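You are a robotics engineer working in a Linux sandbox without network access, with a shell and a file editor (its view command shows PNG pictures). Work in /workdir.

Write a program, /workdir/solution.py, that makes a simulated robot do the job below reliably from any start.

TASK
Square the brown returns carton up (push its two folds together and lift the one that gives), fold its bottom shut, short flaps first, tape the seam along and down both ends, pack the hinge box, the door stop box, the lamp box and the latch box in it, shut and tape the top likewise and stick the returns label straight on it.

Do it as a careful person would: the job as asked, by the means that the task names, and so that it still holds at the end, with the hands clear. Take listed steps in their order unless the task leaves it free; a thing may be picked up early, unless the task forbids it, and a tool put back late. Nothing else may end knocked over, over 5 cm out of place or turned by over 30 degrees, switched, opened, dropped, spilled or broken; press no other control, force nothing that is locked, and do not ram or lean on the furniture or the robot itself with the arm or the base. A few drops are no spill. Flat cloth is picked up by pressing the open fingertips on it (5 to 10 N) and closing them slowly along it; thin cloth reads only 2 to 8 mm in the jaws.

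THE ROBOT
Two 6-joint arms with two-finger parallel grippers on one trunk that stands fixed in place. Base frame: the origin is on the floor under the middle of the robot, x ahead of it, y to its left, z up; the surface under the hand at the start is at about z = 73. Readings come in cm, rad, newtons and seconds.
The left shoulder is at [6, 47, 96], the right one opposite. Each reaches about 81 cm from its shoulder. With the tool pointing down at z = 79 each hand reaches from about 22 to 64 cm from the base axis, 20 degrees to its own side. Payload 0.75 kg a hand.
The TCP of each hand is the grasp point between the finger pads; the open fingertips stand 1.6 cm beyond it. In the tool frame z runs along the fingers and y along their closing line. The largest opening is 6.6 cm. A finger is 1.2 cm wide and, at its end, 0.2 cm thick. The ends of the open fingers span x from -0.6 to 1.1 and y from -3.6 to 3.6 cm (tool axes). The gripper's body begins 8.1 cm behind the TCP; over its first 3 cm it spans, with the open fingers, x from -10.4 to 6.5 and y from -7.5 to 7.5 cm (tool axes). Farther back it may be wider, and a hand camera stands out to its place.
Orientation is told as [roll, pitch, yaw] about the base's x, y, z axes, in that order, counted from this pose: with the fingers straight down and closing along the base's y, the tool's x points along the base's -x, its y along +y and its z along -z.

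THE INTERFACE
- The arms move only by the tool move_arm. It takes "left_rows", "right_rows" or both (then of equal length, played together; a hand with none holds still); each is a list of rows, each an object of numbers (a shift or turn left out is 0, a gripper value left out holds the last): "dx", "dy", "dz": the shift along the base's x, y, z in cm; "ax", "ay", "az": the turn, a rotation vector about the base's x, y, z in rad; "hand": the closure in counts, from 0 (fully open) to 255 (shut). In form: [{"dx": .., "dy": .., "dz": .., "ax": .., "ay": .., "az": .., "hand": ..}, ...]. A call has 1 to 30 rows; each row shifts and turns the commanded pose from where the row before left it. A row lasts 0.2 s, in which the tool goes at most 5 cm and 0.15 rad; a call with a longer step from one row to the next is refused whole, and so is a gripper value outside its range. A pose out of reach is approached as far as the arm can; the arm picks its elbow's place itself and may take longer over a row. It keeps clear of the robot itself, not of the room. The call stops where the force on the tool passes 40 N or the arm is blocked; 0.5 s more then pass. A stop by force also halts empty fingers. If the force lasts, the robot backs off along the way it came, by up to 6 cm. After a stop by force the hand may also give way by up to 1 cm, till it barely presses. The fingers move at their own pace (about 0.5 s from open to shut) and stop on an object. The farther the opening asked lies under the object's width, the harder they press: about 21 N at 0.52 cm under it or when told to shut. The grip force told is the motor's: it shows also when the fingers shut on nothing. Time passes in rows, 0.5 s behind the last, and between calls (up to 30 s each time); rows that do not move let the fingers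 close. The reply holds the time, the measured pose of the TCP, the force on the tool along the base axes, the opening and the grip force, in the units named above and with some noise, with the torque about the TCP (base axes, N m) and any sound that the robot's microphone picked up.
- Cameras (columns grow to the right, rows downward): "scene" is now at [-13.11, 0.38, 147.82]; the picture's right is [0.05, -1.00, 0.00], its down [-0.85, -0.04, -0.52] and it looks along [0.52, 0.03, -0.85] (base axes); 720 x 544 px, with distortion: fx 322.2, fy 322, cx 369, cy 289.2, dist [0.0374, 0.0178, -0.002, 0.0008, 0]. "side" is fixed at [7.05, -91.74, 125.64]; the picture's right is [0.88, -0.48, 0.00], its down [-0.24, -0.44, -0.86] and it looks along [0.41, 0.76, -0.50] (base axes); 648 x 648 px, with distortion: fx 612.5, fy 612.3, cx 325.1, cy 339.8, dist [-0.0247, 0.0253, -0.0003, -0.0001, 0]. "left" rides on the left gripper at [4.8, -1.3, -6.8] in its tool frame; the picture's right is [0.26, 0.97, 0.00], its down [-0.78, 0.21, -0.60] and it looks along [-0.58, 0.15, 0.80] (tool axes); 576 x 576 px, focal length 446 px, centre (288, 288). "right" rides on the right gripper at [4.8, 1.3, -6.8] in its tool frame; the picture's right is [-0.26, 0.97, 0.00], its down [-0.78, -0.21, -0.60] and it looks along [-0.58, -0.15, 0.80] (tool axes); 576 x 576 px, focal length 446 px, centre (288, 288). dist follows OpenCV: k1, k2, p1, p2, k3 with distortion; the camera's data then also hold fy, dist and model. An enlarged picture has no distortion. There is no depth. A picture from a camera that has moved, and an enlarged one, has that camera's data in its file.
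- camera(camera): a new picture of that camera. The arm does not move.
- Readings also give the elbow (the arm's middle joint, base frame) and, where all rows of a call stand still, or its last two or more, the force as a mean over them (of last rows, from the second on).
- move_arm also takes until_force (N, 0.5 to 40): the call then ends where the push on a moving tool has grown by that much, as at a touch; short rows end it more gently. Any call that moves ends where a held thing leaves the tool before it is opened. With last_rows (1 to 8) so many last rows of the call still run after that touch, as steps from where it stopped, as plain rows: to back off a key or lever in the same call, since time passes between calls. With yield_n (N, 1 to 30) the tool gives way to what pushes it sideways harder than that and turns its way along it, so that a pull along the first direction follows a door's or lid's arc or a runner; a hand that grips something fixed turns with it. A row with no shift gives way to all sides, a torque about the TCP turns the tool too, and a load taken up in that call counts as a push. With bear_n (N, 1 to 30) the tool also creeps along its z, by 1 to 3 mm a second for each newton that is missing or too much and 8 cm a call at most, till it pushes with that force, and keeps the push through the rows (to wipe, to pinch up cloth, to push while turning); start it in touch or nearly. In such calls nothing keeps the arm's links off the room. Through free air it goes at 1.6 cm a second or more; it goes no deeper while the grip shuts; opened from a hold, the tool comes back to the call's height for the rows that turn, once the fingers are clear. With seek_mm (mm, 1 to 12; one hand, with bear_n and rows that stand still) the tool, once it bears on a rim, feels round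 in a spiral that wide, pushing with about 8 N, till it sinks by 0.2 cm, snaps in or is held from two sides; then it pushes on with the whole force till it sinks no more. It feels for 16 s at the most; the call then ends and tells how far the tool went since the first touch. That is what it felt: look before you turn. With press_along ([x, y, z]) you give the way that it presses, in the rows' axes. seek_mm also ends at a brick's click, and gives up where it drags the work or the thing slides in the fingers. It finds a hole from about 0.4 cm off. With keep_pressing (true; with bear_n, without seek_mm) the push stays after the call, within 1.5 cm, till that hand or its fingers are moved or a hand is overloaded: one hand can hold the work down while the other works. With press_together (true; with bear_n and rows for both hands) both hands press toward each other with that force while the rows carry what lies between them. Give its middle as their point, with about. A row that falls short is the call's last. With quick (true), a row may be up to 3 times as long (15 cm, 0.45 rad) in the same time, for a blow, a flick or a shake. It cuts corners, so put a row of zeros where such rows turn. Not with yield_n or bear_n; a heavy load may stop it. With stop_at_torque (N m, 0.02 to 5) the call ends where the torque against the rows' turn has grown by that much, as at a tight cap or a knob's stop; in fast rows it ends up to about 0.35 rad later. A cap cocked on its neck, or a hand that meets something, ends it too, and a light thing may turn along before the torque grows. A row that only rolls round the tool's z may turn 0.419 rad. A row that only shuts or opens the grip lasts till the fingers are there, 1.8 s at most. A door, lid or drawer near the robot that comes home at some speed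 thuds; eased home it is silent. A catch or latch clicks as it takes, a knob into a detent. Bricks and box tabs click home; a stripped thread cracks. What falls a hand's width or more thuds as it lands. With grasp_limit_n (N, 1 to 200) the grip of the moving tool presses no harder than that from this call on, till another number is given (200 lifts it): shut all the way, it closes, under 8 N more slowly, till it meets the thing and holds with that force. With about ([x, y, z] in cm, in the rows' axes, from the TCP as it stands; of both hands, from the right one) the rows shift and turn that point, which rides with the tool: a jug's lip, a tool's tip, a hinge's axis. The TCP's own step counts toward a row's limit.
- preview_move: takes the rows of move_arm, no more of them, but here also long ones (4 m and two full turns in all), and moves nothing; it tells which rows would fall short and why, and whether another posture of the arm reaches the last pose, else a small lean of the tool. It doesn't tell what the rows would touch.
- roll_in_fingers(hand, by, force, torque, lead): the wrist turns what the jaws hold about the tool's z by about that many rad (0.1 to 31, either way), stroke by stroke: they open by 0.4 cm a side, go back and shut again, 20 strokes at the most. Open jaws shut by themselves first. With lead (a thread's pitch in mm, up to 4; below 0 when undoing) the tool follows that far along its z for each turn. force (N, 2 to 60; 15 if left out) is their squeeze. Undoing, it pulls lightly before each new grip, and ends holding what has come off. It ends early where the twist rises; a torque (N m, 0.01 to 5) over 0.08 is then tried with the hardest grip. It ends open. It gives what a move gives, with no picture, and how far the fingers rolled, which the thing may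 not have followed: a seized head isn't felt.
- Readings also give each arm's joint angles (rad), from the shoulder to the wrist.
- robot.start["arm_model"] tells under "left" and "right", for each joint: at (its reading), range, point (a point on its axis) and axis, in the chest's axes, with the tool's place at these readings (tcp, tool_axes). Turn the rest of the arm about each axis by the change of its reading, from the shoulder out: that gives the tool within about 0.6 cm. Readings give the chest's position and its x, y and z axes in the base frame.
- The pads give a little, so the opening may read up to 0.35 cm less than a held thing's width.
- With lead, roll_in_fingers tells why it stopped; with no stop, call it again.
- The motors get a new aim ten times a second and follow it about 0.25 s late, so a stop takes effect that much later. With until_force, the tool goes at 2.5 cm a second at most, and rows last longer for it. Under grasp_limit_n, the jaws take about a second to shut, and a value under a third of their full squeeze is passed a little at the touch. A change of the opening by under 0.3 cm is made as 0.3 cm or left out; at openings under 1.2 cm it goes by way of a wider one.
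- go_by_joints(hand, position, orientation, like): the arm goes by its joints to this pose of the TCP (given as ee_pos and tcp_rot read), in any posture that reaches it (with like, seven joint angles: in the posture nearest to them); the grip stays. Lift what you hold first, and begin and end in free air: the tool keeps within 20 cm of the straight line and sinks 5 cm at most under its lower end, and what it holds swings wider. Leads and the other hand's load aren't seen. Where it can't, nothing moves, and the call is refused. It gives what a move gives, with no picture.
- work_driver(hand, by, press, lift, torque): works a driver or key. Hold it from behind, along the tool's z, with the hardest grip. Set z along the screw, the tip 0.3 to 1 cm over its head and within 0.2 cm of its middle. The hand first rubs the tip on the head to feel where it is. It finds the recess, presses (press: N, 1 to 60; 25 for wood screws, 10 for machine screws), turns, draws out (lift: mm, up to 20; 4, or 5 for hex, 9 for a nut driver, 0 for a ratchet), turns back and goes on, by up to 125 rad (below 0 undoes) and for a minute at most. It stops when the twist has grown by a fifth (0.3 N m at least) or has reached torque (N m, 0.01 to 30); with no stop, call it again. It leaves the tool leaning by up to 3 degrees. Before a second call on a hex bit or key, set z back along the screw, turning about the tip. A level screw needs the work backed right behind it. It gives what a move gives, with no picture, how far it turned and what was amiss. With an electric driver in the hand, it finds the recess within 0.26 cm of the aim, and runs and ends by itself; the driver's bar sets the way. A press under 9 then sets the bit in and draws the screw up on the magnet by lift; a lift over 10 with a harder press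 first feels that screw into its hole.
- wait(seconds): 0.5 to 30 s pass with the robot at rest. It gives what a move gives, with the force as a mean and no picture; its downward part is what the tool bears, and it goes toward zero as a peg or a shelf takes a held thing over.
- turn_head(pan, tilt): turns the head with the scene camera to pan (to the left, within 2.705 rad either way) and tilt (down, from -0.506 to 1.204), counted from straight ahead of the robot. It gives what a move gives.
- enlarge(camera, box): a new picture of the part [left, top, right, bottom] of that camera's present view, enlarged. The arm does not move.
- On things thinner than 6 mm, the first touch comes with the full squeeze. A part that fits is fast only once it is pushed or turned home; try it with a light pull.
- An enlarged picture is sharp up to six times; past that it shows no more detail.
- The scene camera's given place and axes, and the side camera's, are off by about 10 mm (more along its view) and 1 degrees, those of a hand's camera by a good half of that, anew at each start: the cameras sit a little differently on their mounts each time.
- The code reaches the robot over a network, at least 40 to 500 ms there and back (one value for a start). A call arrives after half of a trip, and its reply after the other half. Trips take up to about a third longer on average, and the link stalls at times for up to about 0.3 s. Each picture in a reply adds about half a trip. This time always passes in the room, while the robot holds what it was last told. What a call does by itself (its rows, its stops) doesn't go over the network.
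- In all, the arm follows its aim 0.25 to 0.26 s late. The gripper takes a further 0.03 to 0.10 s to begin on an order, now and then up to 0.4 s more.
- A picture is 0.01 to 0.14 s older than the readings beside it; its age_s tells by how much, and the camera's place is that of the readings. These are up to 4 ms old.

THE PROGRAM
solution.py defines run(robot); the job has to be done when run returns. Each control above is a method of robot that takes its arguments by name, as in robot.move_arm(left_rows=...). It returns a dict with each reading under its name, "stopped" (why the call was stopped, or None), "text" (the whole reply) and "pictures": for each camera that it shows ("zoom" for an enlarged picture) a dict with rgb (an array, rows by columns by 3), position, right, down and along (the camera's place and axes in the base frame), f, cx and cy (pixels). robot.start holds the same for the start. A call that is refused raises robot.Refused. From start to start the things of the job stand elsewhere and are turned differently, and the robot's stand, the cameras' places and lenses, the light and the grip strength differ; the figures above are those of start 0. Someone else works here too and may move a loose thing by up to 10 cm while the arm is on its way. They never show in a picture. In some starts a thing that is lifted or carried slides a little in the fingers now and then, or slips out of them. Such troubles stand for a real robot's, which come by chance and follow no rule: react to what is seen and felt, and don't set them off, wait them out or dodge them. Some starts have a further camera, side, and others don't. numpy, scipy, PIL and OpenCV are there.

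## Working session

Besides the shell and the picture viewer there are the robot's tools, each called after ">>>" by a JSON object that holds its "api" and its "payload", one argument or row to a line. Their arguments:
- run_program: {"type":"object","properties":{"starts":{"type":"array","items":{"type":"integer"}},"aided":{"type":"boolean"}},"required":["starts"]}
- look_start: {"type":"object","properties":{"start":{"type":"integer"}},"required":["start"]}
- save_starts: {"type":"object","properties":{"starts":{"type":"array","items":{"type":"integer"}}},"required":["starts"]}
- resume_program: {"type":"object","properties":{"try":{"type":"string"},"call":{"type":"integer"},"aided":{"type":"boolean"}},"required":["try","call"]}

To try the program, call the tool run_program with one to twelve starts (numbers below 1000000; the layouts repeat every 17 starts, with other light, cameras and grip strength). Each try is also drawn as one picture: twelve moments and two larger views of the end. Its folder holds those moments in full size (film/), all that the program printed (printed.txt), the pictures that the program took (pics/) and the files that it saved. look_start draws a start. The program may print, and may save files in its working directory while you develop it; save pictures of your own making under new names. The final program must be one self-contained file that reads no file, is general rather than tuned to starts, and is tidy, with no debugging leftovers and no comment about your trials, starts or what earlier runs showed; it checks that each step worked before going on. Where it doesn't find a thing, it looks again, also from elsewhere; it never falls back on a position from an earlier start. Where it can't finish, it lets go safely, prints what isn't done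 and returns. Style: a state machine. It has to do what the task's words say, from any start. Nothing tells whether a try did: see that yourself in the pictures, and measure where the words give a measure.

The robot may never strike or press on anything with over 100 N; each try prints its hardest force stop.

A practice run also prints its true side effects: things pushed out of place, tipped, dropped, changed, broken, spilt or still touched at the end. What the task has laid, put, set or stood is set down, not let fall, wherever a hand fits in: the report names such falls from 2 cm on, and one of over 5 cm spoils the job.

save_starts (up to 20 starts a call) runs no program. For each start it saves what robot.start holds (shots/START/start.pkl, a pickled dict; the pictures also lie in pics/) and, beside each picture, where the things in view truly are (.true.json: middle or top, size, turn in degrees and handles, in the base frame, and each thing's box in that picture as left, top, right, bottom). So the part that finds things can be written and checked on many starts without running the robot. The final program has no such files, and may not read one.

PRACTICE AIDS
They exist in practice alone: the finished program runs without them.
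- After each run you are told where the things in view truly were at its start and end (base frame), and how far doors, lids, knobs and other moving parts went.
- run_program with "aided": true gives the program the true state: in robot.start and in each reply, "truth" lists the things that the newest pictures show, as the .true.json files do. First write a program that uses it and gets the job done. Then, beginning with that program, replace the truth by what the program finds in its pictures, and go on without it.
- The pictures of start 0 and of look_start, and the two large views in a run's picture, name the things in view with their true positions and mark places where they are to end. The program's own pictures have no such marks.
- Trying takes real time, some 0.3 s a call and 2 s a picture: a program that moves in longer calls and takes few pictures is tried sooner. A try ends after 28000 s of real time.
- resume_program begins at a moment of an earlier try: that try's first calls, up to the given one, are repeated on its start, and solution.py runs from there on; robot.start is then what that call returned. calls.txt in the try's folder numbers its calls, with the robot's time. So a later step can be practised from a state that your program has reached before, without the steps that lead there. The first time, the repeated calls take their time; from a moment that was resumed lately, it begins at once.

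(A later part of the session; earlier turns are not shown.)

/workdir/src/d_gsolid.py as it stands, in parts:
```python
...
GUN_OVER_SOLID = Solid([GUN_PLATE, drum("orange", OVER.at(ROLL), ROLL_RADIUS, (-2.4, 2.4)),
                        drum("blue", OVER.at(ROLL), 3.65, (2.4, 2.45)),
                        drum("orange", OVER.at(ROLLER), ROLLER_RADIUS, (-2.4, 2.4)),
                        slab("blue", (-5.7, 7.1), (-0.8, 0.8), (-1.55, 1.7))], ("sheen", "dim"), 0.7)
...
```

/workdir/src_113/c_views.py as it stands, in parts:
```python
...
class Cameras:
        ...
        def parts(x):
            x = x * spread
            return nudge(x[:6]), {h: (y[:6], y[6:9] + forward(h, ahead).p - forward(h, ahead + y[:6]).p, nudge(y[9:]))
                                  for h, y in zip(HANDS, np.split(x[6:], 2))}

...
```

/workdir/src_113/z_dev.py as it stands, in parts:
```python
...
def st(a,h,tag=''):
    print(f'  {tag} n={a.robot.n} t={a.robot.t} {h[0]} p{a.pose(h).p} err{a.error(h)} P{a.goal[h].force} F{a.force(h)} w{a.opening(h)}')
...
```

```bash
cd /workdir && cat src/g_main.py; cat src/z_dev.py; cat dev/mx.py; cat dev/w4.py
```

```text
MOST_VISITS, MOST_TROUBLES = 16, 24
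LEFT_TO_DO = ("squaring the carton up and shutting and taping its bottom", "turning it over", "packing the boxes",
              "shutting and taping its top", "sticking the label on")


class Job(Opening, Shutting, Taping, Turning, Packing, Labelling):
    """The state machine: each state does one step, checks it and names the next state."""

    def survey(self):
        for hand in HANDS:
            self.arms.travel(hand, PARK[hand], UNSEEN)
        self.eyes.calibrate()
        return self.take_in

    def take_in(self):
        self.carton = self.eyes.find_flat_carton()
        self.find_things()
        self.board = board_block(self.gun)
        return self.drag_flat

    def find_things(self):
        self.find_gun()
        for name in BOXES:
            if name not in self.packed:
                self.find_box(name)
        self.tray = self.eyes.tray(self.tray or tray_under(self.boxes.values()))
        if not self.label_off:
            self.label = self.eyes.label(self.label, self.carton)

    def withdraw(self, hand):
        """Draws a hand a little way back from whatever it touches."""
        arms, pose = self.arms, self.arms.pose(hand)
        arms.take_stock(hand)
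        if 0.05 < arms.opening(hand) < 1 and not len(arms.load[hand]):
            arms.grip(hand, 3)
        space = Space(hand, arms.carried(hand), FURNITURE + self.others() + self.carton.blocks())
        away = unit(level(pose.p - self.carton.pose.p))
        starts = pose.back(4), pose.shifted(4 * Z), pose.shifted(3 * away), pose.shifted(-3 * away)
        ways = [[start, raised(hand, start, 8, arms.posture(hand))] for start in starts]

        def cramped(way):
            postures = follow(hand, arms.posture(hand), way)
            if postures is None or joint_room(postures).min() < -0.03:
                return np.inf
            return np.maximum(1 - space.gaps(postures)[1], 0).sum((1, 2)).mean()

        way = min(ways, key=cramped)
        if np.isfinite(cramped(way)) and space.room(arms.posture(hand)) < 3:
            arms.move(**{hand: way}, step=1, until_force=25)

    def clear_hands(self):
        """Puts down what the hands hold and takes them away."""
        arms = self.arms
        if self.gun is None and arms.opening(RIGHT) > 1:
            self.park(LEFT)
            self.put_gun_back()
        for hand in HANDS:
            if len(arms.load[hand]) and self.stage == PACKING and arms.opening(hand) > 2:
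                self.put_box_back(hand)
            arms.carry(hand)
        self.park()

    def recover(self):
        """Frees the hands, and goes on from how things are seen to stand."""
        if self.board is None:
            return self.take_in if self.eyes.calibrated else self.survey
        self.withdraw(RIGHT)
        self.withdraw(LEFT)
        if self.label_off and len(self.arms.load[LEFT]):
            return self.lay_label
        self.clear_hands()
        rolls = (0,) if self.stage >= TOP else (0, 90, -90, 180)
        self.carton = self.eyes.carton_anyhow(self.carton, rolls, self.stage in (BOTTOM, TOP))
        if self.stage == PACKING and self.box_taken and abs(self.carton.roll) < 45:
            self.look_inside()
            self.park(RIGHT)
        self.find_things()
        return self.next_step()

    def next_step(self):
        carton = self.carton
        lying = abs(abs(carton.roll) - 90) < 45
        if self.stage == LABELLING:
            return self.press_label if self.label_off else self.peel_label
        if self.stage == PACKING and abs(carton.roll) > 135:
            self.carton, self.stage = carton.turned_over(), TURNING
        elif self.stage == TURNING and lying:
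            self.carton, self.stage = carton.turned_over(), PACKING
        elif self.stage == BOTTOM and not -45 < carton.roll < 135:
            self.carton = carton.turned_over()
        if self.stage == TURNING:
            return self.lay_on_side
        if lying:
            return self.set_upright if carton.corner > 55 else self.push_out if carton.corner > 10 else self.drag_flat
        if self.stage == PACKING:
            return self.pack
        if self.taped:
            return self.check_tape if self.gun_is_back() else self.fetch_gun
        if min(carton.near, carton.far) > 35:
            return self.hold_long_flaps
        return self.hold_far_flap if carton.far > 35 else self.fold_short_flaps

    def step(self, state):
        try:
            return state()
        except self.mishaps as trouble:
            print(f"{state.__name__}: {trouble}")
            self.troubles += 1
            return self.recover

    def give_up(self):
        print("Not done:", "; ".join(LEFT_TO_DO[self.stage:]) + ".")
        try:
            if self.board is not None:
                self.withdraw(RIGHT)
                self.withdraw(LEFT)
                self.clear_hands()
        except self.mishaps as trouble:
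            print(f"The hands are not clear: {trouble}")


def run(robot):
    job, visits = Job(robot), Counter()
    state = job.survey
    while state:
        visits[state.__name__, job.stage] += 1
        if job.troubles > MOST_TROUBLES or max(visits.values()) > MOST_VISITS:
            return job.give_up()
        state = job.step(state)


# ================================================================ dev only
import pickle, builtins, traceback, warnings, os, time
warnings.filterwarnings('ignore')
np.set_printoptions(precision=1,suppress=True,linewidth=220)
_log=open('log.txt','w')
def print(*a,**k):
    _log.write(' '.join(map(str,a))+'\n'); _log.flush()
class Spy:
    "counts calls, keeps the newest truth, stores pictures' truth"
    def __init__(s,robot):
        s.robot=robot; s.Refused=robot.Refused; s.start=robot.start; s.T={}; s.last={}; s.n=0; s.t=robot.start.get('t',0); s.note(robot.start); s.state=''; s.reply=robot.start
    def note(s,r):
        s.t=r.get('t',s.t)
        if 'left_ee_pos' in r: s.reply=r
        if r.get('truth') is not None and r.get('pictures'):
            s.last={t['name'].replace('brown returns carton','C'):t for t in r['truth']}; s.T.update(s.last)
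    def __getattr__(s,name):
        if name.startswith('__'): raise AttributeError(name)
        def f(**k):
            try: r=getattr(s.robot,name)(**k)
            except s.Refused as e: print('   ! refused',name,str(e)[:150]); raise
            s.n+=1; s.note(r)
            if name in('camera','enlarge'):
                with open('shots.pkl','ab') as o: pickle.dump(dict(n=s.n,state=s.state,call=name,args=k,truth=r.get('truth'),reply={a:b for a,b in s.reply.items() if a.startswith(('left_','right_'))}),o)
                return r
            ex=[l for l in r['text'].split('\n') if l and not l.startswith(('t:','left_','right_','chest','head ','head:','left joints','right joints','stops so far','hardest press'))]
            if ex: print(f'   ! {s.n} {s.t}',str(ex)[:200])
            if FILM and s.state in FILM and name=='move_arm':
                j=s.job; j.arms.reply=r; snap(s,j.carton.lid.p,FILM[s.state],CAM); c,up=true_carton(s.last,j.carton); a=j.arms; print(' ~',s.n,cs_(c).split('|')[0].replace('roll ','r'),'L',c.lid.local(a.pose(LEFT).at((0,-a.opening(LEFT)/2,1.6))),'R',c.lid.local(a.pose(RIGHT).at((0,0,1.6))),'bias',a.bias[LEFT]@c.lid.R)
            if TRACE and s.state in TRACE and name!='wait':
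                a=s.job.arms; a.reply=r
                for h in HANDS:
                    if (BOTH or h+'_rows' in k) and name=='move_arm': st(a,h)
            return r
        return f
BOTH=False; RENAME={}; FILM={}; CAM='side'; TRACE=(); STOP=None; RESUME=None; HOOK={}
def st(a,h,tag=''):
    print(f'  {tag} n={a.robot.n} t={a.robot.t} {h[0]} p{a.pose(h).p} err{a.error(h)} P{a.goal[h].force} F{a.force(h)} w{a.opening(h)}')
def _proj(c,P):
    P=np.asarray(P,float)-c['position']; return np.array([c['f']*(P@c['right'])/(P@c['along'])+c['cx'],c['f']*(P@c['down'])/(P@c['along'])+c['cy']])
def snap(robot,P,rad=20,cam='side'):
    if not hasattr(Spy,'cams'): Spy.cams={}
    if cam not in Spy.cams:
        try: Spy.cams[cam]=robot.camera(camera=cam)['pictures'][cam]
        except robot.Refused: Spy.cams[cam]=None
    if Spy.cams[cam] is None: return snap(robot,P,rad,'scene')
    c=Spy.cams[cam]; uv=_proj(c,P); s=c['f']*rad/np.linalg.norm(np.array(P)-c['position']); H,W=c['rgb'].shape[:2]
    return robot.enlarge(camera=cam,box=[int(max(0,uv[0]-1.32*s)),int(max(0,uv[1]-s)),int(min(W,uv[0]+1.32*s)),int(min(H,uv[1]+s))])
def cs_(c): return f'({c.x:.1f},{c.y:.1f}) yaw {c.yaw:.0f} roll {c.roll:.0f} th {c.corner:.1f} N{c.near:.0f} F{c.far:.0f} L{c.left:.0f} R{c.right:.0f} | '+' '.join(f'{x:.0f}' for x in c[9:])
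def true_carton(T,guess):
    "the model fitted to the true parts; gives the carton and its height above resting"
    best=None; W=('front','back','left','right')
    for flip,spun in itertools.product((0,1),(0,1)):
        w=list(W)
        if flip: w[:2]=w[1::-1]
        if spun: w=[w[1],w[0],w[3],w[2]]
        ends=('top','bottom') if flip else('bottom','top')
        names=['C' if x=='front' else f'C {x} wall' for x in w]+[f'C {x} {e} flap' for e in ends for x in w]
        v=np.array(guess,float)
        for k,f in(('C left wall',0),('C right wall',0),('C back wall',1)):
            if k in T: v[4]=180-T[k]['now'] if f!=flip else T[k]['now']
        for i,k in enumerate(names[4:]):
            if k in T: v[5+i]=T[k]['now']
        idx=[i for i,k in enumerate(names) if k in T]
        if len(idx)<3: return guess,0
        P=np.array([T[names[i]]['centre'] for i in idx])
        def f(x): return np.r_[(carton_panels(np.r_[x[:4],v[4:]])[0][idx]+x[4]*Z-P).ravel(),1e-3*(x[2:4]-v[2:4])]
        r=least_squares(f,np.r_[v[:4],0]); cost=r.cost+1e-3*(abs(wrap(r.x[2]-guess.yaw))+abs(wrap(r.x[3]-guess.roll)))
        if best is None or cost<best[0]: best=cost,Carton(*r.x[:2],wrap(r.x[2]),wrap(r.x[3]),*v[4:]),r.x[4]
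    return best[1:]
def true_gun(t,G0):
    c,h=np.array(t['centre']),np.array(t['handles'][0])
    def f(x):
        G=exp(x)@G0; u=G[:,0]
        return np.r_[(G@[9.35,1.8,0]-(c-h))/.06,(np.degrees(np.arccos(np.clip(G[2,2],-1,1)))-t['tilt'])/.4,(u[1]*cos(t['yaw'])-u[0]*sin(t['yaw']))/.01,x/.15]
    return Pose(h,exp(least_squares(f,np.zeros(3)).x)@G0)
class TrueEyes(Cameras): pass
_Eyes=Eyes
def _f(x,n=1): return '('+' '.join(f'{v:.{n}f}' for v in x)+')'
class Eyes(_Eyes):
    @property
    def robot(s): return s.arms.robot
    def calibrate(s):
        _Eyes.calibrate(s); print('    calibrated',*[np.degrees(s.arms.offset[h]) for h in HANDS],[_f(t,2) for t in s.tints.values()])
    def fit_carton(s,*a,**k):
        r=_Eyes.fit_carton(s,*a,**k); s.q=getattr(s,'q',[])+[r[1].quality]; return r
    def _carton(s,f,guess,*a,**k):
        s.q=[]; c=None; n=s.robot.n+1
        with open('looks.pkl','ab') as o: pickle.dump((n,f.__name__,tuple(guess),k,s.card),o)
        try: c=f(s,guess,*a,**k); return c
        finally:
            e=''
            if s.robot.last:
                t,up=true_carton(s.robot.last,c or guess); d=np.array(c or guess)-t; d[7:9]*=min(t.near,t.far)<35
                if (abs(d[:9])>[.5,.5,1.5,5,2.5,7,7,12,12]).any() or abs(up)>.6: e=f'ERR {_f(d[:9])} up {up:.1f}'
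            print(f'    carton n={n}',cs_(c).split('|')[0] if c else None,f'q{max(s.q+[-1]):.2f}',e)
    def carton(s,guess,**k): return s._carton(_Eyes.carton,guess,**k)
    def carton_anyhow(s,guess,*a): return s._carton(_Eyes.carton_anyhow,guess,*a)
    def examine(s,solid,guess,*a,**k):
        p,T=_Eyes.examine(s,solid,guess,*a,**k); c=solid.parts[0].colour; e=''
        name={'orange':'blue tape gun','white':'returns label','grey':'spares tray',**{v:k for k,v in BOX_COLOURS.items()}}.get(c); t=s.robot.last.get(name)
        if t and 'centre' in t:
            if c=='orange': G=true_gun(t,p.R); e='err roller '+_f(G.local(p.at(ROLLER))-ROLLER)+_f(np.degrees(log(G.R.T@p.R)))
            else: e='err '+_f([*(p.p-t['centre'])[:2],wrap(azimuth(p.R[:,0])-t['yaw'],90)])
        if c=='orange' and 1<s.arms.opening(RIGHT)<3: h=p.inverse()@s.arms.pose(RIGHT); e+=' held '+_f(h.p)+_f(np.degrees(log(GUN_HELD.R@h.R.T)))
        print(f'    see n={s.robot.n} {k.get("camera","")} {name or c} {_f(p.p)} {azimuth(p.R[:,0]):.0f} moved {norm(p.p-guess.p):.1f} q{T.quality:.2f} a{T.area[0]:.0f}/{T.whole:.0f}',e); return p,T
    def tape_shows(s,*a):
        r=_Eyes.tape_shows(s,*a); print('    tape',_f(r*100,0)); return r
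    def contents(s,c):
        r=_Eyes.contents(s,c); print(f'    inside n={s.robot.n}',r); return r
_label_error=Job.label_error
def _le(s):
    e=_label_error(s); print('    label off',e and (_f(e.p[:2]),round(float(azimuth(e.R[:,0])),1))); return e
Job.label_error=_le
_steady=Job.steady
def _st(s,o):
    _steady(s,o); a=s.arms; print('    steady',s.carton.lid.local(a.pose(LEFT).at(1.6*Z)).round(2).tolist(),'P',a.goal[LEFT].force[2],'F',a.force(LEFT))
Job.steady=_st
def run(robot):
    robot=Spy(robot)
    if RESUME:
        name,robot.n,robot.T,data=pickle.loads(RESUME); job=Job.__new__(Job); job.__dict__=_thaw(data); name=RENAME.get(name,name); job.arms.robot=robot; robot.reply=job.arms.reply; [job.__dict__.setdefault(k,v) for k,v in Job(robot).__dict__.items()]; job.arms.__dict__.setdefault('shift',{h:np.zeros(3) for h in HANDS}); SHOULDER.update({h:SHOULDER_AS_TOLD[h]+job.arms.shift[h] for h in HANDS})
    else: name='survey'; job=Job(robot)
    robot.job=job; state=getattr(job,name); counts={}
    try:
        while state:
            name=robot.state=state.__name__; counts[name]=counts.get(name,0)+1
            job.eyes.overviews={}; job.arms.robot=None; job.mishaps=None; job.arms.reply={k:v for k,v in job.arms.reply.items() if k not in('pictures','truth','arm_model')}
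            with open('states.pkl','ab') as o: pickle.dump((name,robot.n,pickle.dumps((name,robot.n,robot.T,_freeze(job.__dict__)))),o)
            job.arms.robot=robot; job.mishaps=(Trouble,)
            print(f'== {name} n={robot.n} t={robot.t}')
            if STOP and STOP(name,job) or counts[name]>LOOPS or job.troubles>TROUBLES: break
            if name in HOOK: HOOK[name](job)
            state=job.step(state) if RECOVER else state()
    except Exception:
        print('FAILED',''.join(traceback.format_exc().splitlines(True)[-9:])); snap(robot,(40,-15,85),34)
        for h in HANDS: st(job.arms,h)
LOOPS=5; RECOVER=False; TROUBLES=8
import io
class _P(pickle.Pickler):
    def persistent_id(s,o):
        return o.__name__ if isinstance(o,type) and globals().get(o.__name__) is o and o.__module__==Pose.__module__ else None
class _U(pickle.Unpickler):
    def persistent_load(s,n): return globals()[n]
def _freeze(o):
    b=io.BytesIO(); _P(b).dump(o); return b.getvalue()
def _thaw(b): return _U(io.BytesIO(b)).load()
# mx.py [RUN STATE [NTH]] : solution.py = src/* + dev/cfg.py; with RUN, prepared for resuming at that state. EYES=1 uses the real eyes
import sys,glob,pickle,os
fs=[f for f in sorted(glob.glob('/workdir/src/*.py'))]
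s=''.join(open(f).read() for f in fs)+open('/workdir/dev/cfg.py').read()
if len(sys.argv)>2:
    d=[d for d in sorted(glob.glob('/workdir/runs/*')) if os.path.basename(d).startswith(sys.argv[1])][0]; L=[]
    with open(d+'/states.pkl','rb') as f:
        while True:
            try: L.append(pickle.load(f))
            except EOFError: break
    name,n,b=[x for x in L if x[0]==sys.argv[2]][int(sys.argv[3]) if len(sys.argv)>3 else 0]
    s+=f'\nRESUME={b!r}\n'; t=[l for l in open(d+'/log.txt') if l.startswith(f'== {name} n={n} ')][0].split('t=')[1].strip(); print('resume',os.path.basename(d),'spy',n,'t',t,[l.strip() for l in open(d+'/calls.txt') if abs(float(l.split()[1])-float(t))<.75 and abs(int(l.split()[0])-n)<12])
open('/workdir/solution.py','w').write(s); compile(s,'s','exec')
exec(open('/workdir/dev/off.py').read())
def thaw2(r,state,nth=0):
    j,T=thaw(r,state,nth); SHOULDER.update({h:SHOULDER_AS_TOLD[h]+j.arms.shift[h] for h in HANDS}); return j
def shot(r,n): return [s for s in pk(rundir(r)+'/shots.pkl') if s['n']==n][0]
if __name__=='__main__':
  for r,n,k in (('099_start0',890,1),('099_start8',1019,-5)):
    j=thaw2(r,'tape_left_end',-1); a=j.arms; a.reply=shot(r,n)['reply']; c=j.carton
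    print(r,'steady',c.lid.local(a.pose(LEFT).at(1.6*Z)),a.posture(LEFT),a.force(LEFT))
    q=nearest_posture(LEFT,raised(LEFT,a.pose(LEFT),6,a.posture(LEFT)),a.posture(LEFT)); print(' risen',c.lid.local(forward(LEFT,q).at(1.6*Z)),q)
    J=[x for x in pk(rundir(r)+'/states.pkl') if x[0]=='recover']; 
    for i,x in enumerate(J):
        if x[1]>n: break
    j2=thaw2(r,'recover',i); b=j2.arms
    for h in HANDS: print(' after',h,b.pose(h).p,c.lid.local(b.pose(h).at(1.6*Z)),b.posture(h),b.force(h))
    print(' park',inverse(LEFT,PARK[LEFT]))
```

```bash
cd /workdir && python3 - <<'E'
s=open('src/z_dev.py').read()
s=s.replace("        for h in HANDS: st(job.arms,h)\nLOOPS","        for h in HANDS: st(job.arms,h)\n    raise RuntimeError('development build')\nLOOPS")
s=s.replace("""c=solid.parts[0].colour; e=''""","""c='orange' if solid is GUN_OVER_SOLID else solid.parts[0].colour; e=''""")
open('src/z_dev.py','w').write(s)
E
grep -n "development build" src/z_dev.py; cat src/d_look.py; cat dev/off.py; cat dev/g1.py | head -40
```

```text
140:    raise RuntimeError('development build')


# ---------------------------------------------------------------- the eyes

GLANCES = (HEAD, (-0.65, 0.95), (0.35, 0.95))
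ON_BENCH, PLAIN = (1, 1, 0, 0, 0, 6), 0.33
HALF_TURN, FULL_TURN = range(-180, 0, 15), range(-180, 180, 15)
AS_IT_IS = (Pose(np.zeros(3), np.eye(3)),)
EITHER_WAY = [Pose(aside * Y, turn(Z, angle)) for angle in (0, 180) for aside in (0, 1.1, -1.1)]


def anywhere(places):
    return True


class Eyes(Cameras):
    """Finds the things of the job in the pictures."""

    def __init__(self, arms):
        super().__init__(arms)
        self.card, self.overviews, self.screen = 0.11, {}, None

    def sight(self, camera, middle=None, radius=None, loads=True):
        """A new picture; the arms may be in the way, and so may the carton while it is set as a screen."""
        view = self.picture(camera) if camera in HANDS else self.close_up(middle, radius)
        balls = [arm_balls(hand, self.arms.posture(hand), self.arms.carried(hand) if loads else
                           hand_balls(hand, self.arms.opening(hand))) for hand in HANDS]
        return Sight(view, self.tints[camera], self.card, [np.concatenate(part) for part in zip(*balls)], self.screen)

    def overview(self, glance):
        """Pictures of the whole bench, or of one end of it, which serve till something has moved."""
        self.turn_head(*glance)
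        now = self.arms.reply["t"]
        if now not in self.overviews:
            ys = (-52, -15, 22) if glance == HEAD else (-65, -30) if glance[0] < 0 else (15, 50)
            self.overviews = {now: [self.sight("scene", (45, y, BENCH), 29) for y in ys]}
        return self.overviews[now]

    def examine(self, solid, guess, doubts=ON_BENCH, camera="scene", pivot=None, starts=AS_IT_IS):
        """A close look at a thing where it is thought to be: its pose and its tally."""
        low, high = solid.corners.min(0), solid.corners.max(0)
        sight = self.sight(camera, guess.at((low + high) / 2), norm(high - low) / 2 + 3, loads=False)
        fit, pivot = SolidFit(sight, solid, self.rng), (low + high) / 2 if pivot is None else pivot
        return max((fit.refine(guess @ start, doubts, pivot) for start in starts), key=lambda found: found[1].worth[0])

    def candidates(self, solids, height, yaws, plausible=anywhere):
        """Where a thing may be, the likelier places first: from the head, turned three ways, and from the hands."""
        for camera, glance in [("scene", glance) for glance in GLANCES] + [(hand, HEAD) for hand in HANDS]:
            found, sights = [], [self.sight(camera)] if camera in HANDS else self.overview(glance)
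            for solid, sight in itertools.product(solids, sights):
                fit = SolidFit(sight, solid, self.rng)
                found += [(*fit.refine(pose, ON_BENCH, solid.corners.mean(0)), solid)
                          for pose in fit.search(height, yaws, plausible)]
            found.sort(key=lambda f: -f[1].worth[0])
            for pose, _, solid in [f for f in found if f[1].quality > 0.15][:4]:
                for viewpoint in dict.fromkeys([("scene", HEAD), (camera, glance)]):
                    self.turn_head(*viewpoint[1])
                    yield pose, solid, viewpoint[0]

    def find(self, name, solids, height, yaws, near=None, plausible=anywhere, carton=None, starts=AS_IT_IS):
        """Looks for a thing where it was, and then everywhere; gives its pose and the shape that it has."""
        self.screen = carton
        try:
            for guess, solid, camera in itertools.chain([(near, solids[0], "scene")] * (near is not None),
                                                        self.candidates(solids, height, yaws, plausible)):
                pose, tally = self.examine(solid, guess, camera=camera, starts=starts)
                stayed = near is not None and norm(pose.p - near.p) < 0.8
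                in_view = tally.area[0] > (0.15 if stayed else 0.5) * tally.whole
                if in_view and tally.quality > (0.6 if guess is near and not stayed else PLAIN):
                    return pose, solid
        finally:
            self.screen = None
            self.turn_head(*HEAD)
        raise Trouble(f"the {name} is nowhere to be seen")

    def gun(self, near, carton):
        """The gun on the bench; one that has fallen may lie on its other side."""
        solids = [GUN_SOLID] if near is None else [GUN_SOLID, GUN_OVER_SOLID]
        if near is not None and near.R[2, 2] < 0:
            solids, near = solids[::-1], near @ OVER
        pose, solid = self.find("tape gun", solids, BENCH + GUN_HEIGHT, FULL_TURN, near,
                                lambda places: places[:, 1] < 10, carton)
        return pose if solid is GUN_SOLID else pose @ OVER

    def held_gun(self, guess, droop):
        """The gun in the fingers, between whose pads it may have slid and turned."""
        pose, tally = self.examine(GUN_SOLID, guess, (0.12 * droop, 0.25, 0.12 * droop, 1.5, droop, 2.5), pivot=GUN_HELD.p)
        if tally.quality < 0.2 and tally.area[0] > 60:
            raise Trouble("the tape gun does not sit in the fingers as it should")
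        return pose if tally.quality > PLAIN and tally.area[0] > 45 else guess

    def label(self, near, carton):
        pose = self.find("label", [FEEDER_SOLID], BENCH + FEEDER[2], FULL_TURN, near, carton=carton)[0]
        return self.loose_label(pose, (0.5, 0.5, 0, 0, 0, 2)) or pose

    def loose_label(self, guess, doubts=(1.5, 1.5, 0, 0, 0, 6)):
        """The label where it lies or is held, or None if it is not about there."""
        pose, tally = self.examine(LABEL_SOLID, guess, doubts)
        return pose if tally.quality > 0.25 and tally.votes[0] > 12 else None

    def tray(self, near):
        """The tray where it was, unless it plainly stands elsewhere; the boxes and the carton may hide most of it."""
        pose, tally = self.examine(TRAY_SOLID, near)
        if tally.quality < 0.2 or norm(pose.p - near.p) > 1.2:
            nearby = self.candidates([TRAY_SOLID], BENCH, HALF_TURN, lambda places: norm(places - near.p) < 15)
            for guess, _, camera in nearby:
                pose, tally = self.examine(TRAY_SOLID, guess, camera=camera)
                if tally.quality > PLAIN and tally.area[0] > 0.4 * tally.whole:
                    near = pose
                    break
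            self.turn_head(*HEAD)
        return near

    def box(self, name, near, tray, carton, gun):
        """A box on the bench or in the tray, but not in the carton or on the tape gun; it may have tipped over."""
        a, b, c = size = BOXES[name] if near is None else tuple(2 * near.half)
        sizes = [size] + ([] if near is None else [(max(a, c), min(a, c), b), (max(b, c), min(b, c), a)])
        foot = None if near is None else near.pose.shifted(-near.half[2] * Z)
        solids = [box_solid(name, size) for size in sizes]
        elsewhere = gun_blocks(gun) + [standing(Pose(level(carton.pose.p, BENCH), turn(Z, carton.yaw)), (LONG, WIDE, 9))]
        foot, solid = self.find(name, solids, BENCH + TRAY_FLOOR, FULL_TURN, foot,
                                lambda places: clearances(places + 2 * Z, elsewhere) > 1, carton, EITHER_WAY)
        in_tray = tray is None or gap_between(foot.p + 0.5 * Z, [standing(tray, TRAY)]) < 0
        ray = foot.p - self.lens.pose.p
        foot = foot.shifted(ray / ray[2] * (BENCH + TRAY_FLOOR * in_tray - foot.p[2]))
        return standing(foot, sizes[[s is solid for s in solids].index(True)])

    def box_below(self, hand, name, box):
        """The box as a hand's camera sees it from close above, or None if it is not about there."""
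        size = tuple(2 * box.half)
        foot, tally = self.examine(box_solid(name, size), box.pose.shifted(-box.half[2] * Z), camera=hand)
        return standing(foot, size) if tally.quality > 0.25 else None

    def contents(self, carton):
        """The boxes that the right hand's camera sees in the open carton."""
        sight = self.sight(RIGHT)
        grid = np.moveaxis(np.mgrid[-11.5:12:0.5, -8:8.5:0.5, -2:-1][..., 0], 0, -1)
        pixels = sight.view.pixels(carton.pose.at(grid))
        return [name for name, colour in BOX_COLOURS.items() if sample(sight.shades[colour], pixels).sum() / 4 > 3]

    def fit_carton(self, sight, guess, place=2.0, yaw=5.0, corner=2.0, roll=0.0, flaps=8.0):
        flaps *= guess.corner > 18 or abs(guess.roll) < 45
        short = flaps * (min(guess.near, guess.far) < 35)
        doubts = np.array([place, place, yaw, roll, corner, flaps, flaps, short, short, 0, 0, 0, 0])
        return CartonFit(sight, self.rng).refine(guess, doubts)

    def carton(self, guess, **doubts):
        sight = self.sight("scene", guess.pose.p, 24)
        fits = [self.fit_carton(sight, guess, **doubts) for _ in range(2)]
        carton, tally = max(fits, key=lambda fit: fit[1].worth[0])
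        if tally.quality < PLAIN:
            raise Trouble("the carton does not stand as it should")
        return carton

    def find_flat_carton(self):
        """Finds the flat carton, and notes the hue of its card."""
        pose = self.find("carton", [FLAT_SOLID], BENCH, HALF_TURN)[0]
        sight = self.sight("scene", pose.p, 27)
        grid = np.moveaxis(np.mgrid[-16:17, -10:11, 0:1][..., 0], 0, -1)
        self.card = float(np.median(sample(sight.hues[..., 0], sight.view.pixels(pose.at(grid)))))
        return self.carton(Carton(*pose.p[:2], wrap(azimuth(pose.R[:, 0]) + 90, 180) - 90, **FLAT))

    def carton_anyhow(self, guess, rolls, may_spring):
        """The carton wherever it has got to, also if it has fallen over or its flaps have sprung back."""
        def best(sight, guesses):
            fits = [self.fit_carton(sight, c, 4, 15, 10 if may_spring else 2, 0, 25 * may_spring) for c in guesses]
            return max(fits, key=lambda fit: fit[1].worth[0] - 4 * unlikeliness(np.subtract(fit[0], guess)[3:9], 25))

        shapes = [guess.but(roll=roll) for roll in rolls]
        if may_spring:
            sprung = ((0, 0, 0), (0, 0, 50), (0, 55, 90), (55, 55, 90))
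            shapes += [guess.but(roll=0, near=a, far=b, left=c, right=c) for a, b, c in sprung]
        if guess.corner < 80:
            shapes += [guess.but(roll=90, corner=a, near=0, far=0) for a in (2, 15)]
        carton, tally = best(self.sight("scene", guess.pose.p, 27), shapes)
        for pose, *_ in self.candidates([HEAP_SOLID], BENCH, HALF_TURN) if tally.quality < 0.5 else ():
            place = Carton(*pose.p[:2], wrap(azimuth(pose.R[:, 0]) + 60, 180) - 60)
            turned = place.but(yaw=wrap(place.yaw + 150, 180) - 60)
            guesses = [c.at_place_of(p) for c in shapes for p in (place, turned)]
            carton, tally = best(self.sight("scene", pose.p + 7 * Z, 27), guesses)
            if tally.quality > 0.45:
                break
        self.turn_head(*HEAD)
        if tally.quality < 0.45:
            raise Trouble("the carton is nowhere to be seen")
        return carton

    def tape_shows(self, sight, carton, stations):
        """How far the colour at each station (s, z) of the seam differs from that of the card on both sides of it."""
        across = np.array([-1.5, -0.8, 0.8, 1.5, -6, -5, -4, 4, 5, 6])
        points = carton.lid.at([[(s, t, z) for t in across] for s, z in stations])
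        seen = sample(blur(sight.hues, 1), sight.view.pixels(points))
        return norm((np.median(seen[:, :4], 1) - np.median(seen[:, 4:], 1)) * (1, 0.4, 0.1))

    def taped_end(self, carton):
        return self.tape_shows(self.sight(RIGHT), carton, [(LONG / 2 + CARD, z) for z in (-1, -3, -5)]).min() > 0.045

    def taped_seam(self, carton):
        stations = [(-LONG / 2 - CARD, z) for z in (-1, -3, -5)] + [(s, CARD) for s in range(-11, 12, 2)]
        return self.tape_shows(self.sight("scene", carton.pose.p, 20), carton, stations).min() > 0.045
# offline: load the program's modules with a stub robot
import glob,pickle,os,sys,tempfile
os.chdir(tempfile.mkdtemp())
exec(''.join(open(f).read() for f in sorted(glob.glob('/workdir/src/*.py'))))
print=builtins.print
def shots(s):
    import json
    T={}
    for f in glob.glob(f'/workdir/shots/{s}/pics/*.true.json'):
        for t in json.load(open(f))['things']: T[t['name'].replace('brown returns carton','C')]=t
    return T
class Stub:
    class Refused(Exception): pass
    def __init__(s,n=0): s.start=pickle.load(open(f'/workdir/shots/{n}/start.pkl','rb'))
def pk(path):
    L=[]
    with open(path,'rb') as f:
        while True:
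            try: L.append(pickle.load(f))
            except EOFError: return L
def rundir(r): return [d for d in sorted(glob.glob('/workdir/runs/*')) if os.path.basename(d).startswith(r)][0]
def thaw(r,state,nth=0):
    name,n,T,data=pickle.loads([x for x in pk(rundir(r)+'/states.pkl') if x[0]==state][nth][2])
    j=Job.__new__(Job); j.__dict__=_thaw(data); return j,T
__name__='x'; exec(open('/workdir/dev/w4.py').read())
np.set_printoptions(precision=2,suppress=True,linewidth=200)
for r,st_,n in (('104_start17','return_gun',1),('104_start19','return_gun',0),('104_start19','return_gun',1),('104_start30','return_gun',0),('104_start12','return_gun',1)):
    j=thaw2(r,st_,n); a=j.arms
    laid=j.gun_home@GUN_LAID
    q=a.posture(RIGHT); goals=a.postures_for(RIGHT,[laid.shifted(14*Z),laid],True)
    print(r,n,'q',q,'goals',goals,'home',j.gun_home.p)
    space=Space(RIGHT,a.carried(RIGHT),FURNITURE+j.others()+j.carton.blocks(),a.balls(LEFT))
    path=space.path(q,goals[0],a.rng)
    for s,e in zip([q]+path,path):
        for f in np.linspace(0,1,6):
            x=s+f*(e-s); g=forward(RIGHT,x)@j.held; print('   ',x,'gun',g.at(GUN_MIDDLE).round(0),'x',g.R[:,0],'z',g.R[:,2])
    print('  tape start',a.postures_for(RIGHT,[j.roller(*s).pose for s in TAPE_WAY],True))
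```

```bash
cd /workdir && cat src/c_things.py; grep -n "GUN" src/d_gsolid.py
```

```text
# ---------------------------------------------------------------- the things of the job

LONG, WIDE, FLAP, CARD, SPREAD = 24.0, 17.0, 8.5, 0.35, 12.5
WALL = np.array([10.1, 10.1, 9.4, 9.4])
SPAN = np.array([LONG, LONG, WIDE, WIDE])
PANEL_HALVES = np.vstack([np.c_[SPAN + CARD, WALL, [CARD] * 4]] + [np.c_[SPAN - 0.6, [FLAP] * 4, [CARD] * 4]] * 2) / 2
NEAR, FAR, LEFT_END, RIGHT_END = range(4)
CORNERS = np.array([(-1, -1), (1, -1), (1, 1), (-1, 1)])


class Carton(NamedTuple):
    """The tube's middle and turn, its corner angle, and the flaps at the end being worked on and at the other end.

    Its axes are e (along the long walls, to the right), m (from the near wall to the far one) and u (toward the end
    being worked on). At roll 0 that end is up, at roll 90 it faces the robot. A flap is shut at 90.
    """
    x: float
    y: float
    yaw: float
    roll: float = 0.0
    corner: float = 90.0
    near: float = 0.0
    far: float = 0.0
    left: float = 0.0
    right: float = 0.0
    other_near: float = 0.0
    other_far: float = 0.0
    other_left: float = 0.0
    other_right: float = 0.0

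    @property
    def pose(self):
        return Pose(carton_panels(np.array(self))[0][:4].mean(0), turn(Z, self.yaw) @ turn(X, self.roll))

    @property
    def e(self):
        return heading(self.yaw)

    @property
    def m(self):
        return heading(self.yaw + 90)

    @property
    def lid(self):
        """The frame in the middle of the working end, level with the hinges of its long flaps."""
        return self.pose @ Pose(WALL[0] / 2 * Z, np.eye(3))

    def but(self, **changes):
        return self._replace(**changes)

    def toward(self, other, share):
        return Carton(*np.array(self) + share * (np.array(other) - self))

    def at_place_of(self, other):
        return self.but(x=other.x, y=other.y, yaw=other.yaw)

    def lies_at(self, other, distance, angle):
        return np.hypot(self.x - other.x, self.y - other.y) < distance and abs(self.yaw - other.yaw) < angle

    def pushed(self, side, along, distance):
        """The places that the standing carton slides through when a wall is pushed at a point along it."""
        way = [self]
        for _ in range(6):
            now, wall = way[-1], way[-1].wall(side)
            lever = np.cross(wall.R[:, 2], wall.at((along, 0, 0)) - now.pose.p)[2]
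            step = distance / 6 / (1 + (lever / SPREAD) ** 2)
            way.append(now.but(x=now.x - step * wall.R[0, 2], y=now.y - step * wall.R[1, 2],
                               yaw=now.yaw + np.degrees(step * lever / SPREAD ** 2)))
        return way

    def turned_over(self):
        return Carton(self.x, self.y, self.yaw, wrap(self.roll + 180), 180 - self.corner, self.other_far,
                      self.other_near, self.other_left, self.other_right, self.far, self.near, self.left, self.right)

    def blocks(self):
        return [Block(Pose(p, R), half) for p, R, half in zip(*carton_panels(np.array(self)), PANEL_HALVES)]

    def wall(self, side):
        return self.blocks()[side].pose

    def flap(self, side):
        return self.blocks()[4 + side].pose


def carton_panels(v):
    """Middles and axes (along, across, outward) of the 4 walls and 8 flaps, for one carton or many, on the bench."""
    c, s, zero = cos(v[..., 4]), sin(v[..., 4]), np.zeros_like(v[..., 4])
    d, side = np.stack([c, s, zero], -1), np.stack([-s, c, zero], -1)
    e, m, u = (np.broadcast_to(a, d.shape) for a in (X, Y, Z))
    along, out, up = np.stack([e, e, d, d], -2), np.stack([-m, m, side, -side], -2), np.stack([u] * 4, -2)
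    wall = np.stack([-WIDE * d, WIDE * d, -LONG * e, LONG * e], -2) / 2 + CARD / 2 * out
    middles, frames = [wall], [np.stack([along, up, out], -1)]
    for end, angle in ((up, v[..., 5:9, None]), (-up, v[..., 9:13, None])):
        across = cos(angle) * end - sin(angle) * out
        middles.append(wall + WALL[:, None] / 2 * end + FLAP / 2 * across)
        frames.append(np.stack([along, across, cos(angle) * out + sin(angle) * end], -1))
    R = spin(2, np.radians(v[..., 2])) @ spin(0, np.radians(v[..., 3]))
    middles, frames = np.concatenate(middles, -2) @ np.swapaxes(R, -1, -2), R[..., None, :, :] @ np.concatenate(frames, -3)
    lowest = (middles[..., 2] - (abs(frames[..., 2, :]) * PANEL_HALVES).sum(-1)).min(-1)
    return middles + np.stack([v[..., 0], v[..., 1], BENCH - lowest], -1)[..., None, :], frames


BOXES = {"hinge box": (6.4, 4.0, 3.0), "door stop box": (6.0, 4.0, 4.0), "lamp box": (5.0, 4.4, 5.8),
         "latch box": (6.6, 3.6, 3.4)}
BOX_COLOURS = dict(zip(BOXES, ("blue", "green", "yellow", "red")))
TRAY, TRAY_FLOOR = (20.0, 15.0, 1.2), 0.4
FEEDER, LABEL, LABEL_AHEAD = (11.8, 12.0, 7.5), (11.4, 7.6), 2.6

# The tape gun's frame lies in the middle of its handle: x toward the head, y to the side of the roll.
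GUN_HEIGHT, GUN_WEIGHT, GUN_MIDDLE = 2.9, 4.0, np.array([11.5, 1.8, 0])
ROLL, ROLL_RADIUS = np.array([13.1, 2.8, 0]), 5.4
ROLLER, ROLLER_RADIUS = np.array([23.5, -3.3, 0]), 1.2
GUN_BALLS = np.array([(-4.5, 0, 0, 1.9), (-1.5, 0, 0, 1.9), (*ROLL, 5.9), (19.5, -1, 0, 3), (22.8, -2.4, 1.4, 2),
                      (22.8, -2.4, -1.4, 2)])


def standing(foot, size):
    """The block of a thing that stands on the origin of its frame."""
    return Block(foot.shifted(size[2] / 2 * Z), np.array(size) / 2)


def tray_under(boxes):
    """Where to look for the tray in which the boxes stand side by side."""
    yaw = azimuth(sum(heading(2 * azimuth(box.pose.R[:, 0])) for box in boxes)) / 2
    return Pose(level(np.mean([box.pose.p for box in boxes], 0)) + BENCH * Z, turn(Z, yaw))


def gun_blocks(gun):
    parts = [block((0, 0, -0.65), (12, 2, 4.5)), block((20, -1.5, 0), (9, 5, 5.8))]
    parts += [block(ROLL, (10.6, 5.3, 5.4), az) for az in (0, 60, 120)]
    return [Block(gun @ part.pose, part.half) for part in parts]


def feeder_blocks(label):
    """The feeder under a label, whose x points away from the edge that stands free."""
    return [Block(label @ Pose(np.array([LABEL_AHEAD, 0, -FEEDER[2] / 2]), np.eye(3)), np.array(FEEDER) / 2),
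            Block(label, np.array([*LABEL, 0.2]) / 2)]


def board_block(gun):
    """Where the leaning board with the leaflet may stand: beyond the tape gun's head."""
    return Block(placing((-5, 0, -25), (max(59, gun.p[0] + 25.5), -20, BENCH), turn(Y, 15)), np.array([5, 30, 25.0]))


def clearances(points, blocks):
    """Each point's distance from the nearest block; below 0 inside one."""
    out = np.array([abs(b.pose.local(points)) - b.half for b in blocks])
    return (norm(np.maximum(out, 0)) + np.minimum(out.max(-1), 0)).min(0)


def gap_between(points, blocks):
    return clearances(points, blocks).min()


def outline(blocks):
    """Points along the edges of the blocks."""
    rim = np.concatenate([np.linspace(a, b, 6, endpoint=False) for a, b in zip(CORNERS, np.roll(CORNERS, -1, 0))])
    return np.concatenate([b.pose.at(np.c_[rim * b.half[:2], np.zeros(len(rim))]) for b in blocks])
83:GUN_SOLID = Solid([drum("orange", ROLL, ROLL_RADIUS, (-2.4, 2.4)), drum("blue", ROLL, 3.65, (2.4, 2.45)),
87:GUN_PLATE = Prism("grey", np.array([(6.2, -5.2), (16.2, -5), (24, 2.6), (23, 3.7), (6.2, 0.6)]), 2.6, 2.9)
88:GUN_OVER_SOLID = Solid([GUN_PLATE, drum("orange", OVER.at(ROLL), ROLL_RADIUS, (-2.4, 2.4)),
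```

```bash
cd /workdir && sed -n 297,521p src/e_job.py
```

```text
        def poses(how):
            return ([self.wall_push(now, how, 5).pose] + [self.wall_push(c, how).pose for c in way]
                    + [self.wall_push(after, how, gap).pose for gap in (1, 5)])

        how = self.best("push the left wall", list(itertools.product((0, -12, 12, -25), (60, 50, 70), (90, -90))),
                        lambda h: arms.room(LEFT, poses(h), others, 0), lambda h: abs(h[0]) / 40 + abs(h[1] - 60) / 50, 1.2)
        arms.grip(LEFT, 0)
        self.travel(LEFT, poses(how))
        arms.glide(left=self.wall_push(now, how, 1).pose)
        arms.glide([self.wall_push(c, how) for c in way], [self.flap_pinch(c, along, -2) for c in way], step=1.2)
        arms.glide(poses(how)[-2:], self.flap_pinch(after, along, -2), step=1.2)
        self.carton = after

    def square_up(self):
        """Draws the carton to its place by the far flap, squares it and lets go to see how it stays."""
        arms = self.arms
        along = self.carton.wall(FAR).local(arms.pose(RIGHT).p)[0]
        self.carton = self.carton.but(roll=0, far=-5).at_place_of(self.home)
        arms.glide(right=self.flap_pinch(self.carton, along, -2), step=1, twist=0.05)
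        skewed = self.is_skewed()
        if skewed:
            self.push_left_wall(along)
        arms.grip(RIGHT, 3)
        arms.wait(2.5)
        carton = self.look(place=3, yaw=8, corner=18 if skewed else 4, flaps=8)
        self.overbend += skewed * np.clip(0.85 * (91 - carton.corner), 0, 15)
        if self.is_skewed() or not carton.lies_at(self.home, 1.5, 4):
            arms.reach(right=self.flap_pinch(carton, 2, -3), step=1)
            return self.pinch_far_flap
        arms.rise(RIGHT, 6)
        self.park()
        return self.at_open_end


class Shutting(Work):
    """Folds the flaps at the upper end; the left hand ends up holding them down."""

    def spread_flap(self):
        """Bends a long flap outward that leans in, where it bars the way of the boxes and of the short flaps."""
        arms, carton = self.arms, self.carton
        angle, self.spread = -self.spread, min(self.spread + 5, 30)
        side, bent = (NEAR, carton.but(near=angle)) if carton.near > carton.far else (FAR, carton.but(far=angle))
        pinch = self.flap_pinch(carton, 0, 0, side)
        out = self.flap_pinch(bent, 0, -0.8 * angle if side == NEAR else 0.4 * angle, side)
        arms.grip(RIGHT, 4)
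        self.travel(RIGHT, [raised(RIGHT, pinch, 5), pinch, out])
        self.unmoved()
        arms.reach(right=pinch)
        if arms.grip(RIGHT, 0) < 0.05:
            raise Trouble("the long flap is not in the fingers")
        arms.glide(right=[Push(pinch, -8 * Z), Push(out, -8 * Z)], step=0.4, rest=4)
        arms.grip(RIGHT, 4)
        arms.rise(RIGHT, 6)
        self.carton = bent.toward(carton, 0.4)
        self.park(RIGHT)
        return self.at_open_end

    def edge_press(self, hand, angle):
        """A hand's fingers with their lower edges on the free edge of its short flap."""
        flap = self.carton.but(**{hand: angle}).flap(LEFT_END if hand == LEFT else RIGHT_END)
        R = tool(self.carton.yaw, 56) if hand == LEFT else tool(self.carton.yaw + 180, 50)
        return placing((1.16, 0, 0.1), flap.at((0, FLAP / 2, 0)), R)

    def fold_short_flaps(self):
        """Presses each short flap over by its edge, as a push on its face would only slide the carton away."""
        arms, carton = self.arms, self.look(place=5, yaw=10, corner=5, flaps=25)
        if not carton.lies_at(self.home, 2.8, 8) or self.is_skewed(83):
            self.park()
            return self.take_far_flap
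        creased = min(carton.left, carton.right) > 30
        if max(carton.near, carton.far) > (8 if creased else self.lean):
            return self.spread_flap
        if creased:
            return self.hold_left_flap
        hand, now = (RIGHT, carton.right) if carton.right <= 30 else (LEFT, carton.left)
        start = self.edge_press(hand, now)
        way = [a for a in np.linspace(now, 92, 12)[1:] if a < 60 or reaches(hand, self.edge_press(hand, a))]
        arms.grip(hand, JAW)
        self.travel(hand, [start.shifted(4 * Z), start, self.edge_press(hand, way[-1])])
        self.unmoved()
        arms.reach(**{hand: start.shifted(0.8 * Z)})
        lower = arms.press(hand, start, -7 * Z).p - start.p
        if arms.move(**{hand: [Push(self.edge_press(hand, a).shifted(lower), -(7 + a / 50) * Z) for a in way]},
                     step=0.7, until_force=25):
            self.lean -= 2
            raise Trouble(f"the {hand} flap does not give")
        arms.glide(**{hand: [self.edge_press(hand, a).shifted(up * Z) for a, up in ((60, 1.5), (40, 2), (25, 5))]})
        self.carton = carton.but(**{hand: 50})
        return self.fold_short_flaps

    def left_finger(self, s, t, z):
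        """The open left hand with its near fingertip at t across the lid and its far one at s along it.

        It points askew to the carton, which keeps the wrist from being straight.
        """
        skew = np.clip(-39 - self.carton.yaw, 0, 32)
        return tip(self.carton.lid.at((s + JAW * sin(skew), t, z)), tool(self.carton.yaw + skew, 58), -1)

    def cage(self, angle, t=-10.2, down=0.0, inward=0.0):
        """One left finger on the left flap, and the other one outside the near wall."""
        carton = self.carton.but(left=angle)
        s, _, z = carton.lid.local(carton.flap(LEFT_END).at((0, 0.4, 0.6)))
        pose = tip(carton.lid.at((s, t, z)), tool(carton.yaw, 52), -1)
        return Push(pose, inward * carton.m - down * Z, pose.at((0, 2, 1.6)))

    def hold_left_flap(self):
        arms, carton = self.arms, self.carton
        first = self.cage(carton.left - 10).pose
        arms.grip(LEFT, JAW)
        self.travel(LEFT, [first.back(7), first, self.cage(95).pose])
        self.unmoved()
        arms.reach(left=first.back(5))
        arms.reach(left=first)
        arms.track(LEFT, [self.cage(carton.left + f * (95 - carton.left), down=2 + 3 * f) for f in (0.3, 0.65, 1)], 0.3)
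        self.carton = carton.but(left=95)
        if self.look(place=2, yaw=5, corner=3, flaps=15).left < 83:
            raise Trouble("the left flap is not held down")
        return self.crease_right_flap

    def crease_right_flap(self):
        """Pinches the right flap toward its wall, so that it springs back no further than level."""
        arms, carton = self.arms, self.carton
        above, low, astride = (tip(carton.lid.at((s, 0, z)), tool(carton.yaw + 180, 5, 90))
                               for s, z in ((10.5, 9), (10.5, -2.85), (11.5, -2.85)))
        arms.grip(RIGHT, JAW)
        self.travel(RIGHT, [raised(RIGHT, above, 0), low])
        arms.reach(right=above.shifted(-3 * Z))
        arms.glide(right=[Push(low, -4 * Z), Push(astride, -2 * Z)], step=1.5)
        for opening in (1.7, 1.1, JAW):
            arms.grip(RIGHT, opening)
        arms.glide(right=astride.shifted(9 * Z), step=3)
        self.carton = carton.but(right=88)
        return self.fold_far_flap

    def right_finger(self, s, t, z, lean=-11):
        """The shut right fingers at a point of the lid; they lean to reach beyond the far flap, or to clear the near one."""
        return tip(self.carton.lid.at((s, t, z)), turn(self.carton.e, lean) @ tool(self.carton.yaw + 180, 17))

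    def fold_far_flap(self):
        """The right hand pushes the far flap shut while the left one keeps the carton from sliding."""
        arms, carton = self.arms, self.carton
        behind = max(carton.lid.local(carton.flap(FAR).at((0, FLAP / 2, 0)))[1], 8.7) + 2.4
        s = next((s for s in (-4.5, -3, -1.5) if reaches(RIGHT, self.right_finger(s, behind + 1.5, 6.3, 16))), 0)
        arms.grip(RIGHT, 0)
        self.travel(RIGHT, [self.right_finger(s, behind + 1.5, 6.3, 16), self.right_finger(s, 2.4, 0.2)])
        carton = self.look(place=2, yaw=5, corner=3, flaps=12)
        if carton.right < 82:
            return self.crease_right_flap
        m = carton.m
        arms.bias[LEFT] *= 0.5
        arms.reach(self.cage(97, -9.1, 3), self.right_finger(s, behind, 5.5, 14), step=1)
        way = ((9, 5.5, 1, 0), (7, 5.3, 3, 1), (5, 4.8, 4, 3), (2.8, 3.3, 3, 6), (2.4, 1.5, 1, 7))
        arms.glide([self.cage(97, -9.1, 3, inward) for _, _, inward, _ in way],
                   [Push(self.right_finger(s, t, z, 2 * t - 10), -inward * m - down * Z) for t, z, inward, down in way],
                   step=1)
        arms.glide(self.cage(97, -9.1, 2), Push(self.right_finger(s, 2.4, 0.2), -12 * Z), step=1)
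        arms.glide(left=[self.cage(92, -10.2), self.cage(60).pose, self.left_finger(-9, -10.4, 6)])
        self.carton = carton.but(far=88, left=88)
        if self.look(place=3, yaw=8, corner=3, flaps=15).far < 75:
            raise Trouble("the far flap has not folded")
        return self.fold_near_flap

    def press_far_flap(self, shift=np.zeros(3)):
        """Presses the half-open far flap shut with the right fingertips, which may then draw the carton along."""
        above, down = self.right_finger(-2, 3.5, 8), self.right_finger(-2, 2.4, 0.2)
        self.arms.grip(RIGHT, 0)
        self.travel(RIGHT, [above, down, down.shifted(shift)])
        self.unmoved()
        self.arms.glide(right=[Push(down, -12 * Z), Push(down.shifted(shift), -12 * Z)], step=0.8)

    def bring_home(self):
        """Pushes the carton, whose far flap is folded, to its place, or draws it there if it stands too far out."""
        now, goal = self.carton, self.carton.at_place_of(self.home)
        shift = goal.pose.p - now.pose.p
        if shift @ now.m > -2.5 or abs(goal.yaw - now.yaw) > 12:
            return self.shove(goal)
        self.press_far_flap(shift)
        self.arms.rise(RIGHT, 9)
        self.carton = goal.but(yaw=now.yaw)
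        self.park(RIGHT)

    def hold_far_flap(self):
        """Presses the half-open far flap shut again, and brings the left hand before the near one."""
        arms = self.arms
        if not self.look(place=5, yaw=10).lies_at(self.home, 3.5, 9):
            self.bring_home()
            return self.hold_far_flap
        self.press_far_flap()
        self.carton = self.carton.but(far=88, left=88, right=88)
        arms.grip(LEFT, JAW)
        self.travel(LEFT, [self.left_finger(-9, -10.8, 12), self.left_finger(-9, -10.8, 6)])
        return self.fold_near_flap

    def fold_near_flap(self):
        """The left hand pushes the near flap shut, and ends with a finger on each long flap."""
        arms, m = self.arms, self.carton.m
        s = min(self.carton.lid.local(arms.pose(RIGHT).p)[0] - 5, -6.5)
        way = ((-8, 5.5, 2, 0), (-6.5, 5.2, 4, 1), (-5, 4.5, 4, 3), (-3.8, 3.4, 2, 5), (-3.3, 2.0, 0, 7))
        arms.reach(left=self.left_finger(s, -10, 5.8))
        arms.track(LEFT, [Push(self.left_finger(s, t, z), inward * m - down * Z) for t, z, inward, down in way], tries=1)
        arms.bias[LEFT] *= 0.5
        arms.glide(left=Push(self.left_finger(s, -3.3, 0.6), -15 * Z), step=1)
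        arms.rise(RIGHT, 10)
        self.carton = self.carton.but(near=88, far=88)
        self.park(RIGHT)
        return self.check_long_flaps

    def check_long_flaps(self):
        carton = self.look(place=2, yaw=6, corner=3, flaps=15)
        if min(carton.near, carton.far) < 82:
            raise Trouble("the long flaps are not shut")
        if self.can_tape() and abs(carton.lid.local(self.arms.pose(LEFT).at(1.6 * Z))[1]) < 1.9:
            return self.fetch_gun
        self.arms.rise(LEFT, 9)
        self.carton = carton.but(near=55, far=55)
        return self.hold_long_flaps

    def hold_long_flaps(self):
        """Presses the half-open long flaps shut with the left hand, once the carton stands where it can be taped."""
        arms, carton = self.arms, self.look(place=5, yaw=10, corner=3, flaps=20)
        if not self.can_tape():
            self.park()
            self.bring_home()
            return self.hold_long_flaps
```

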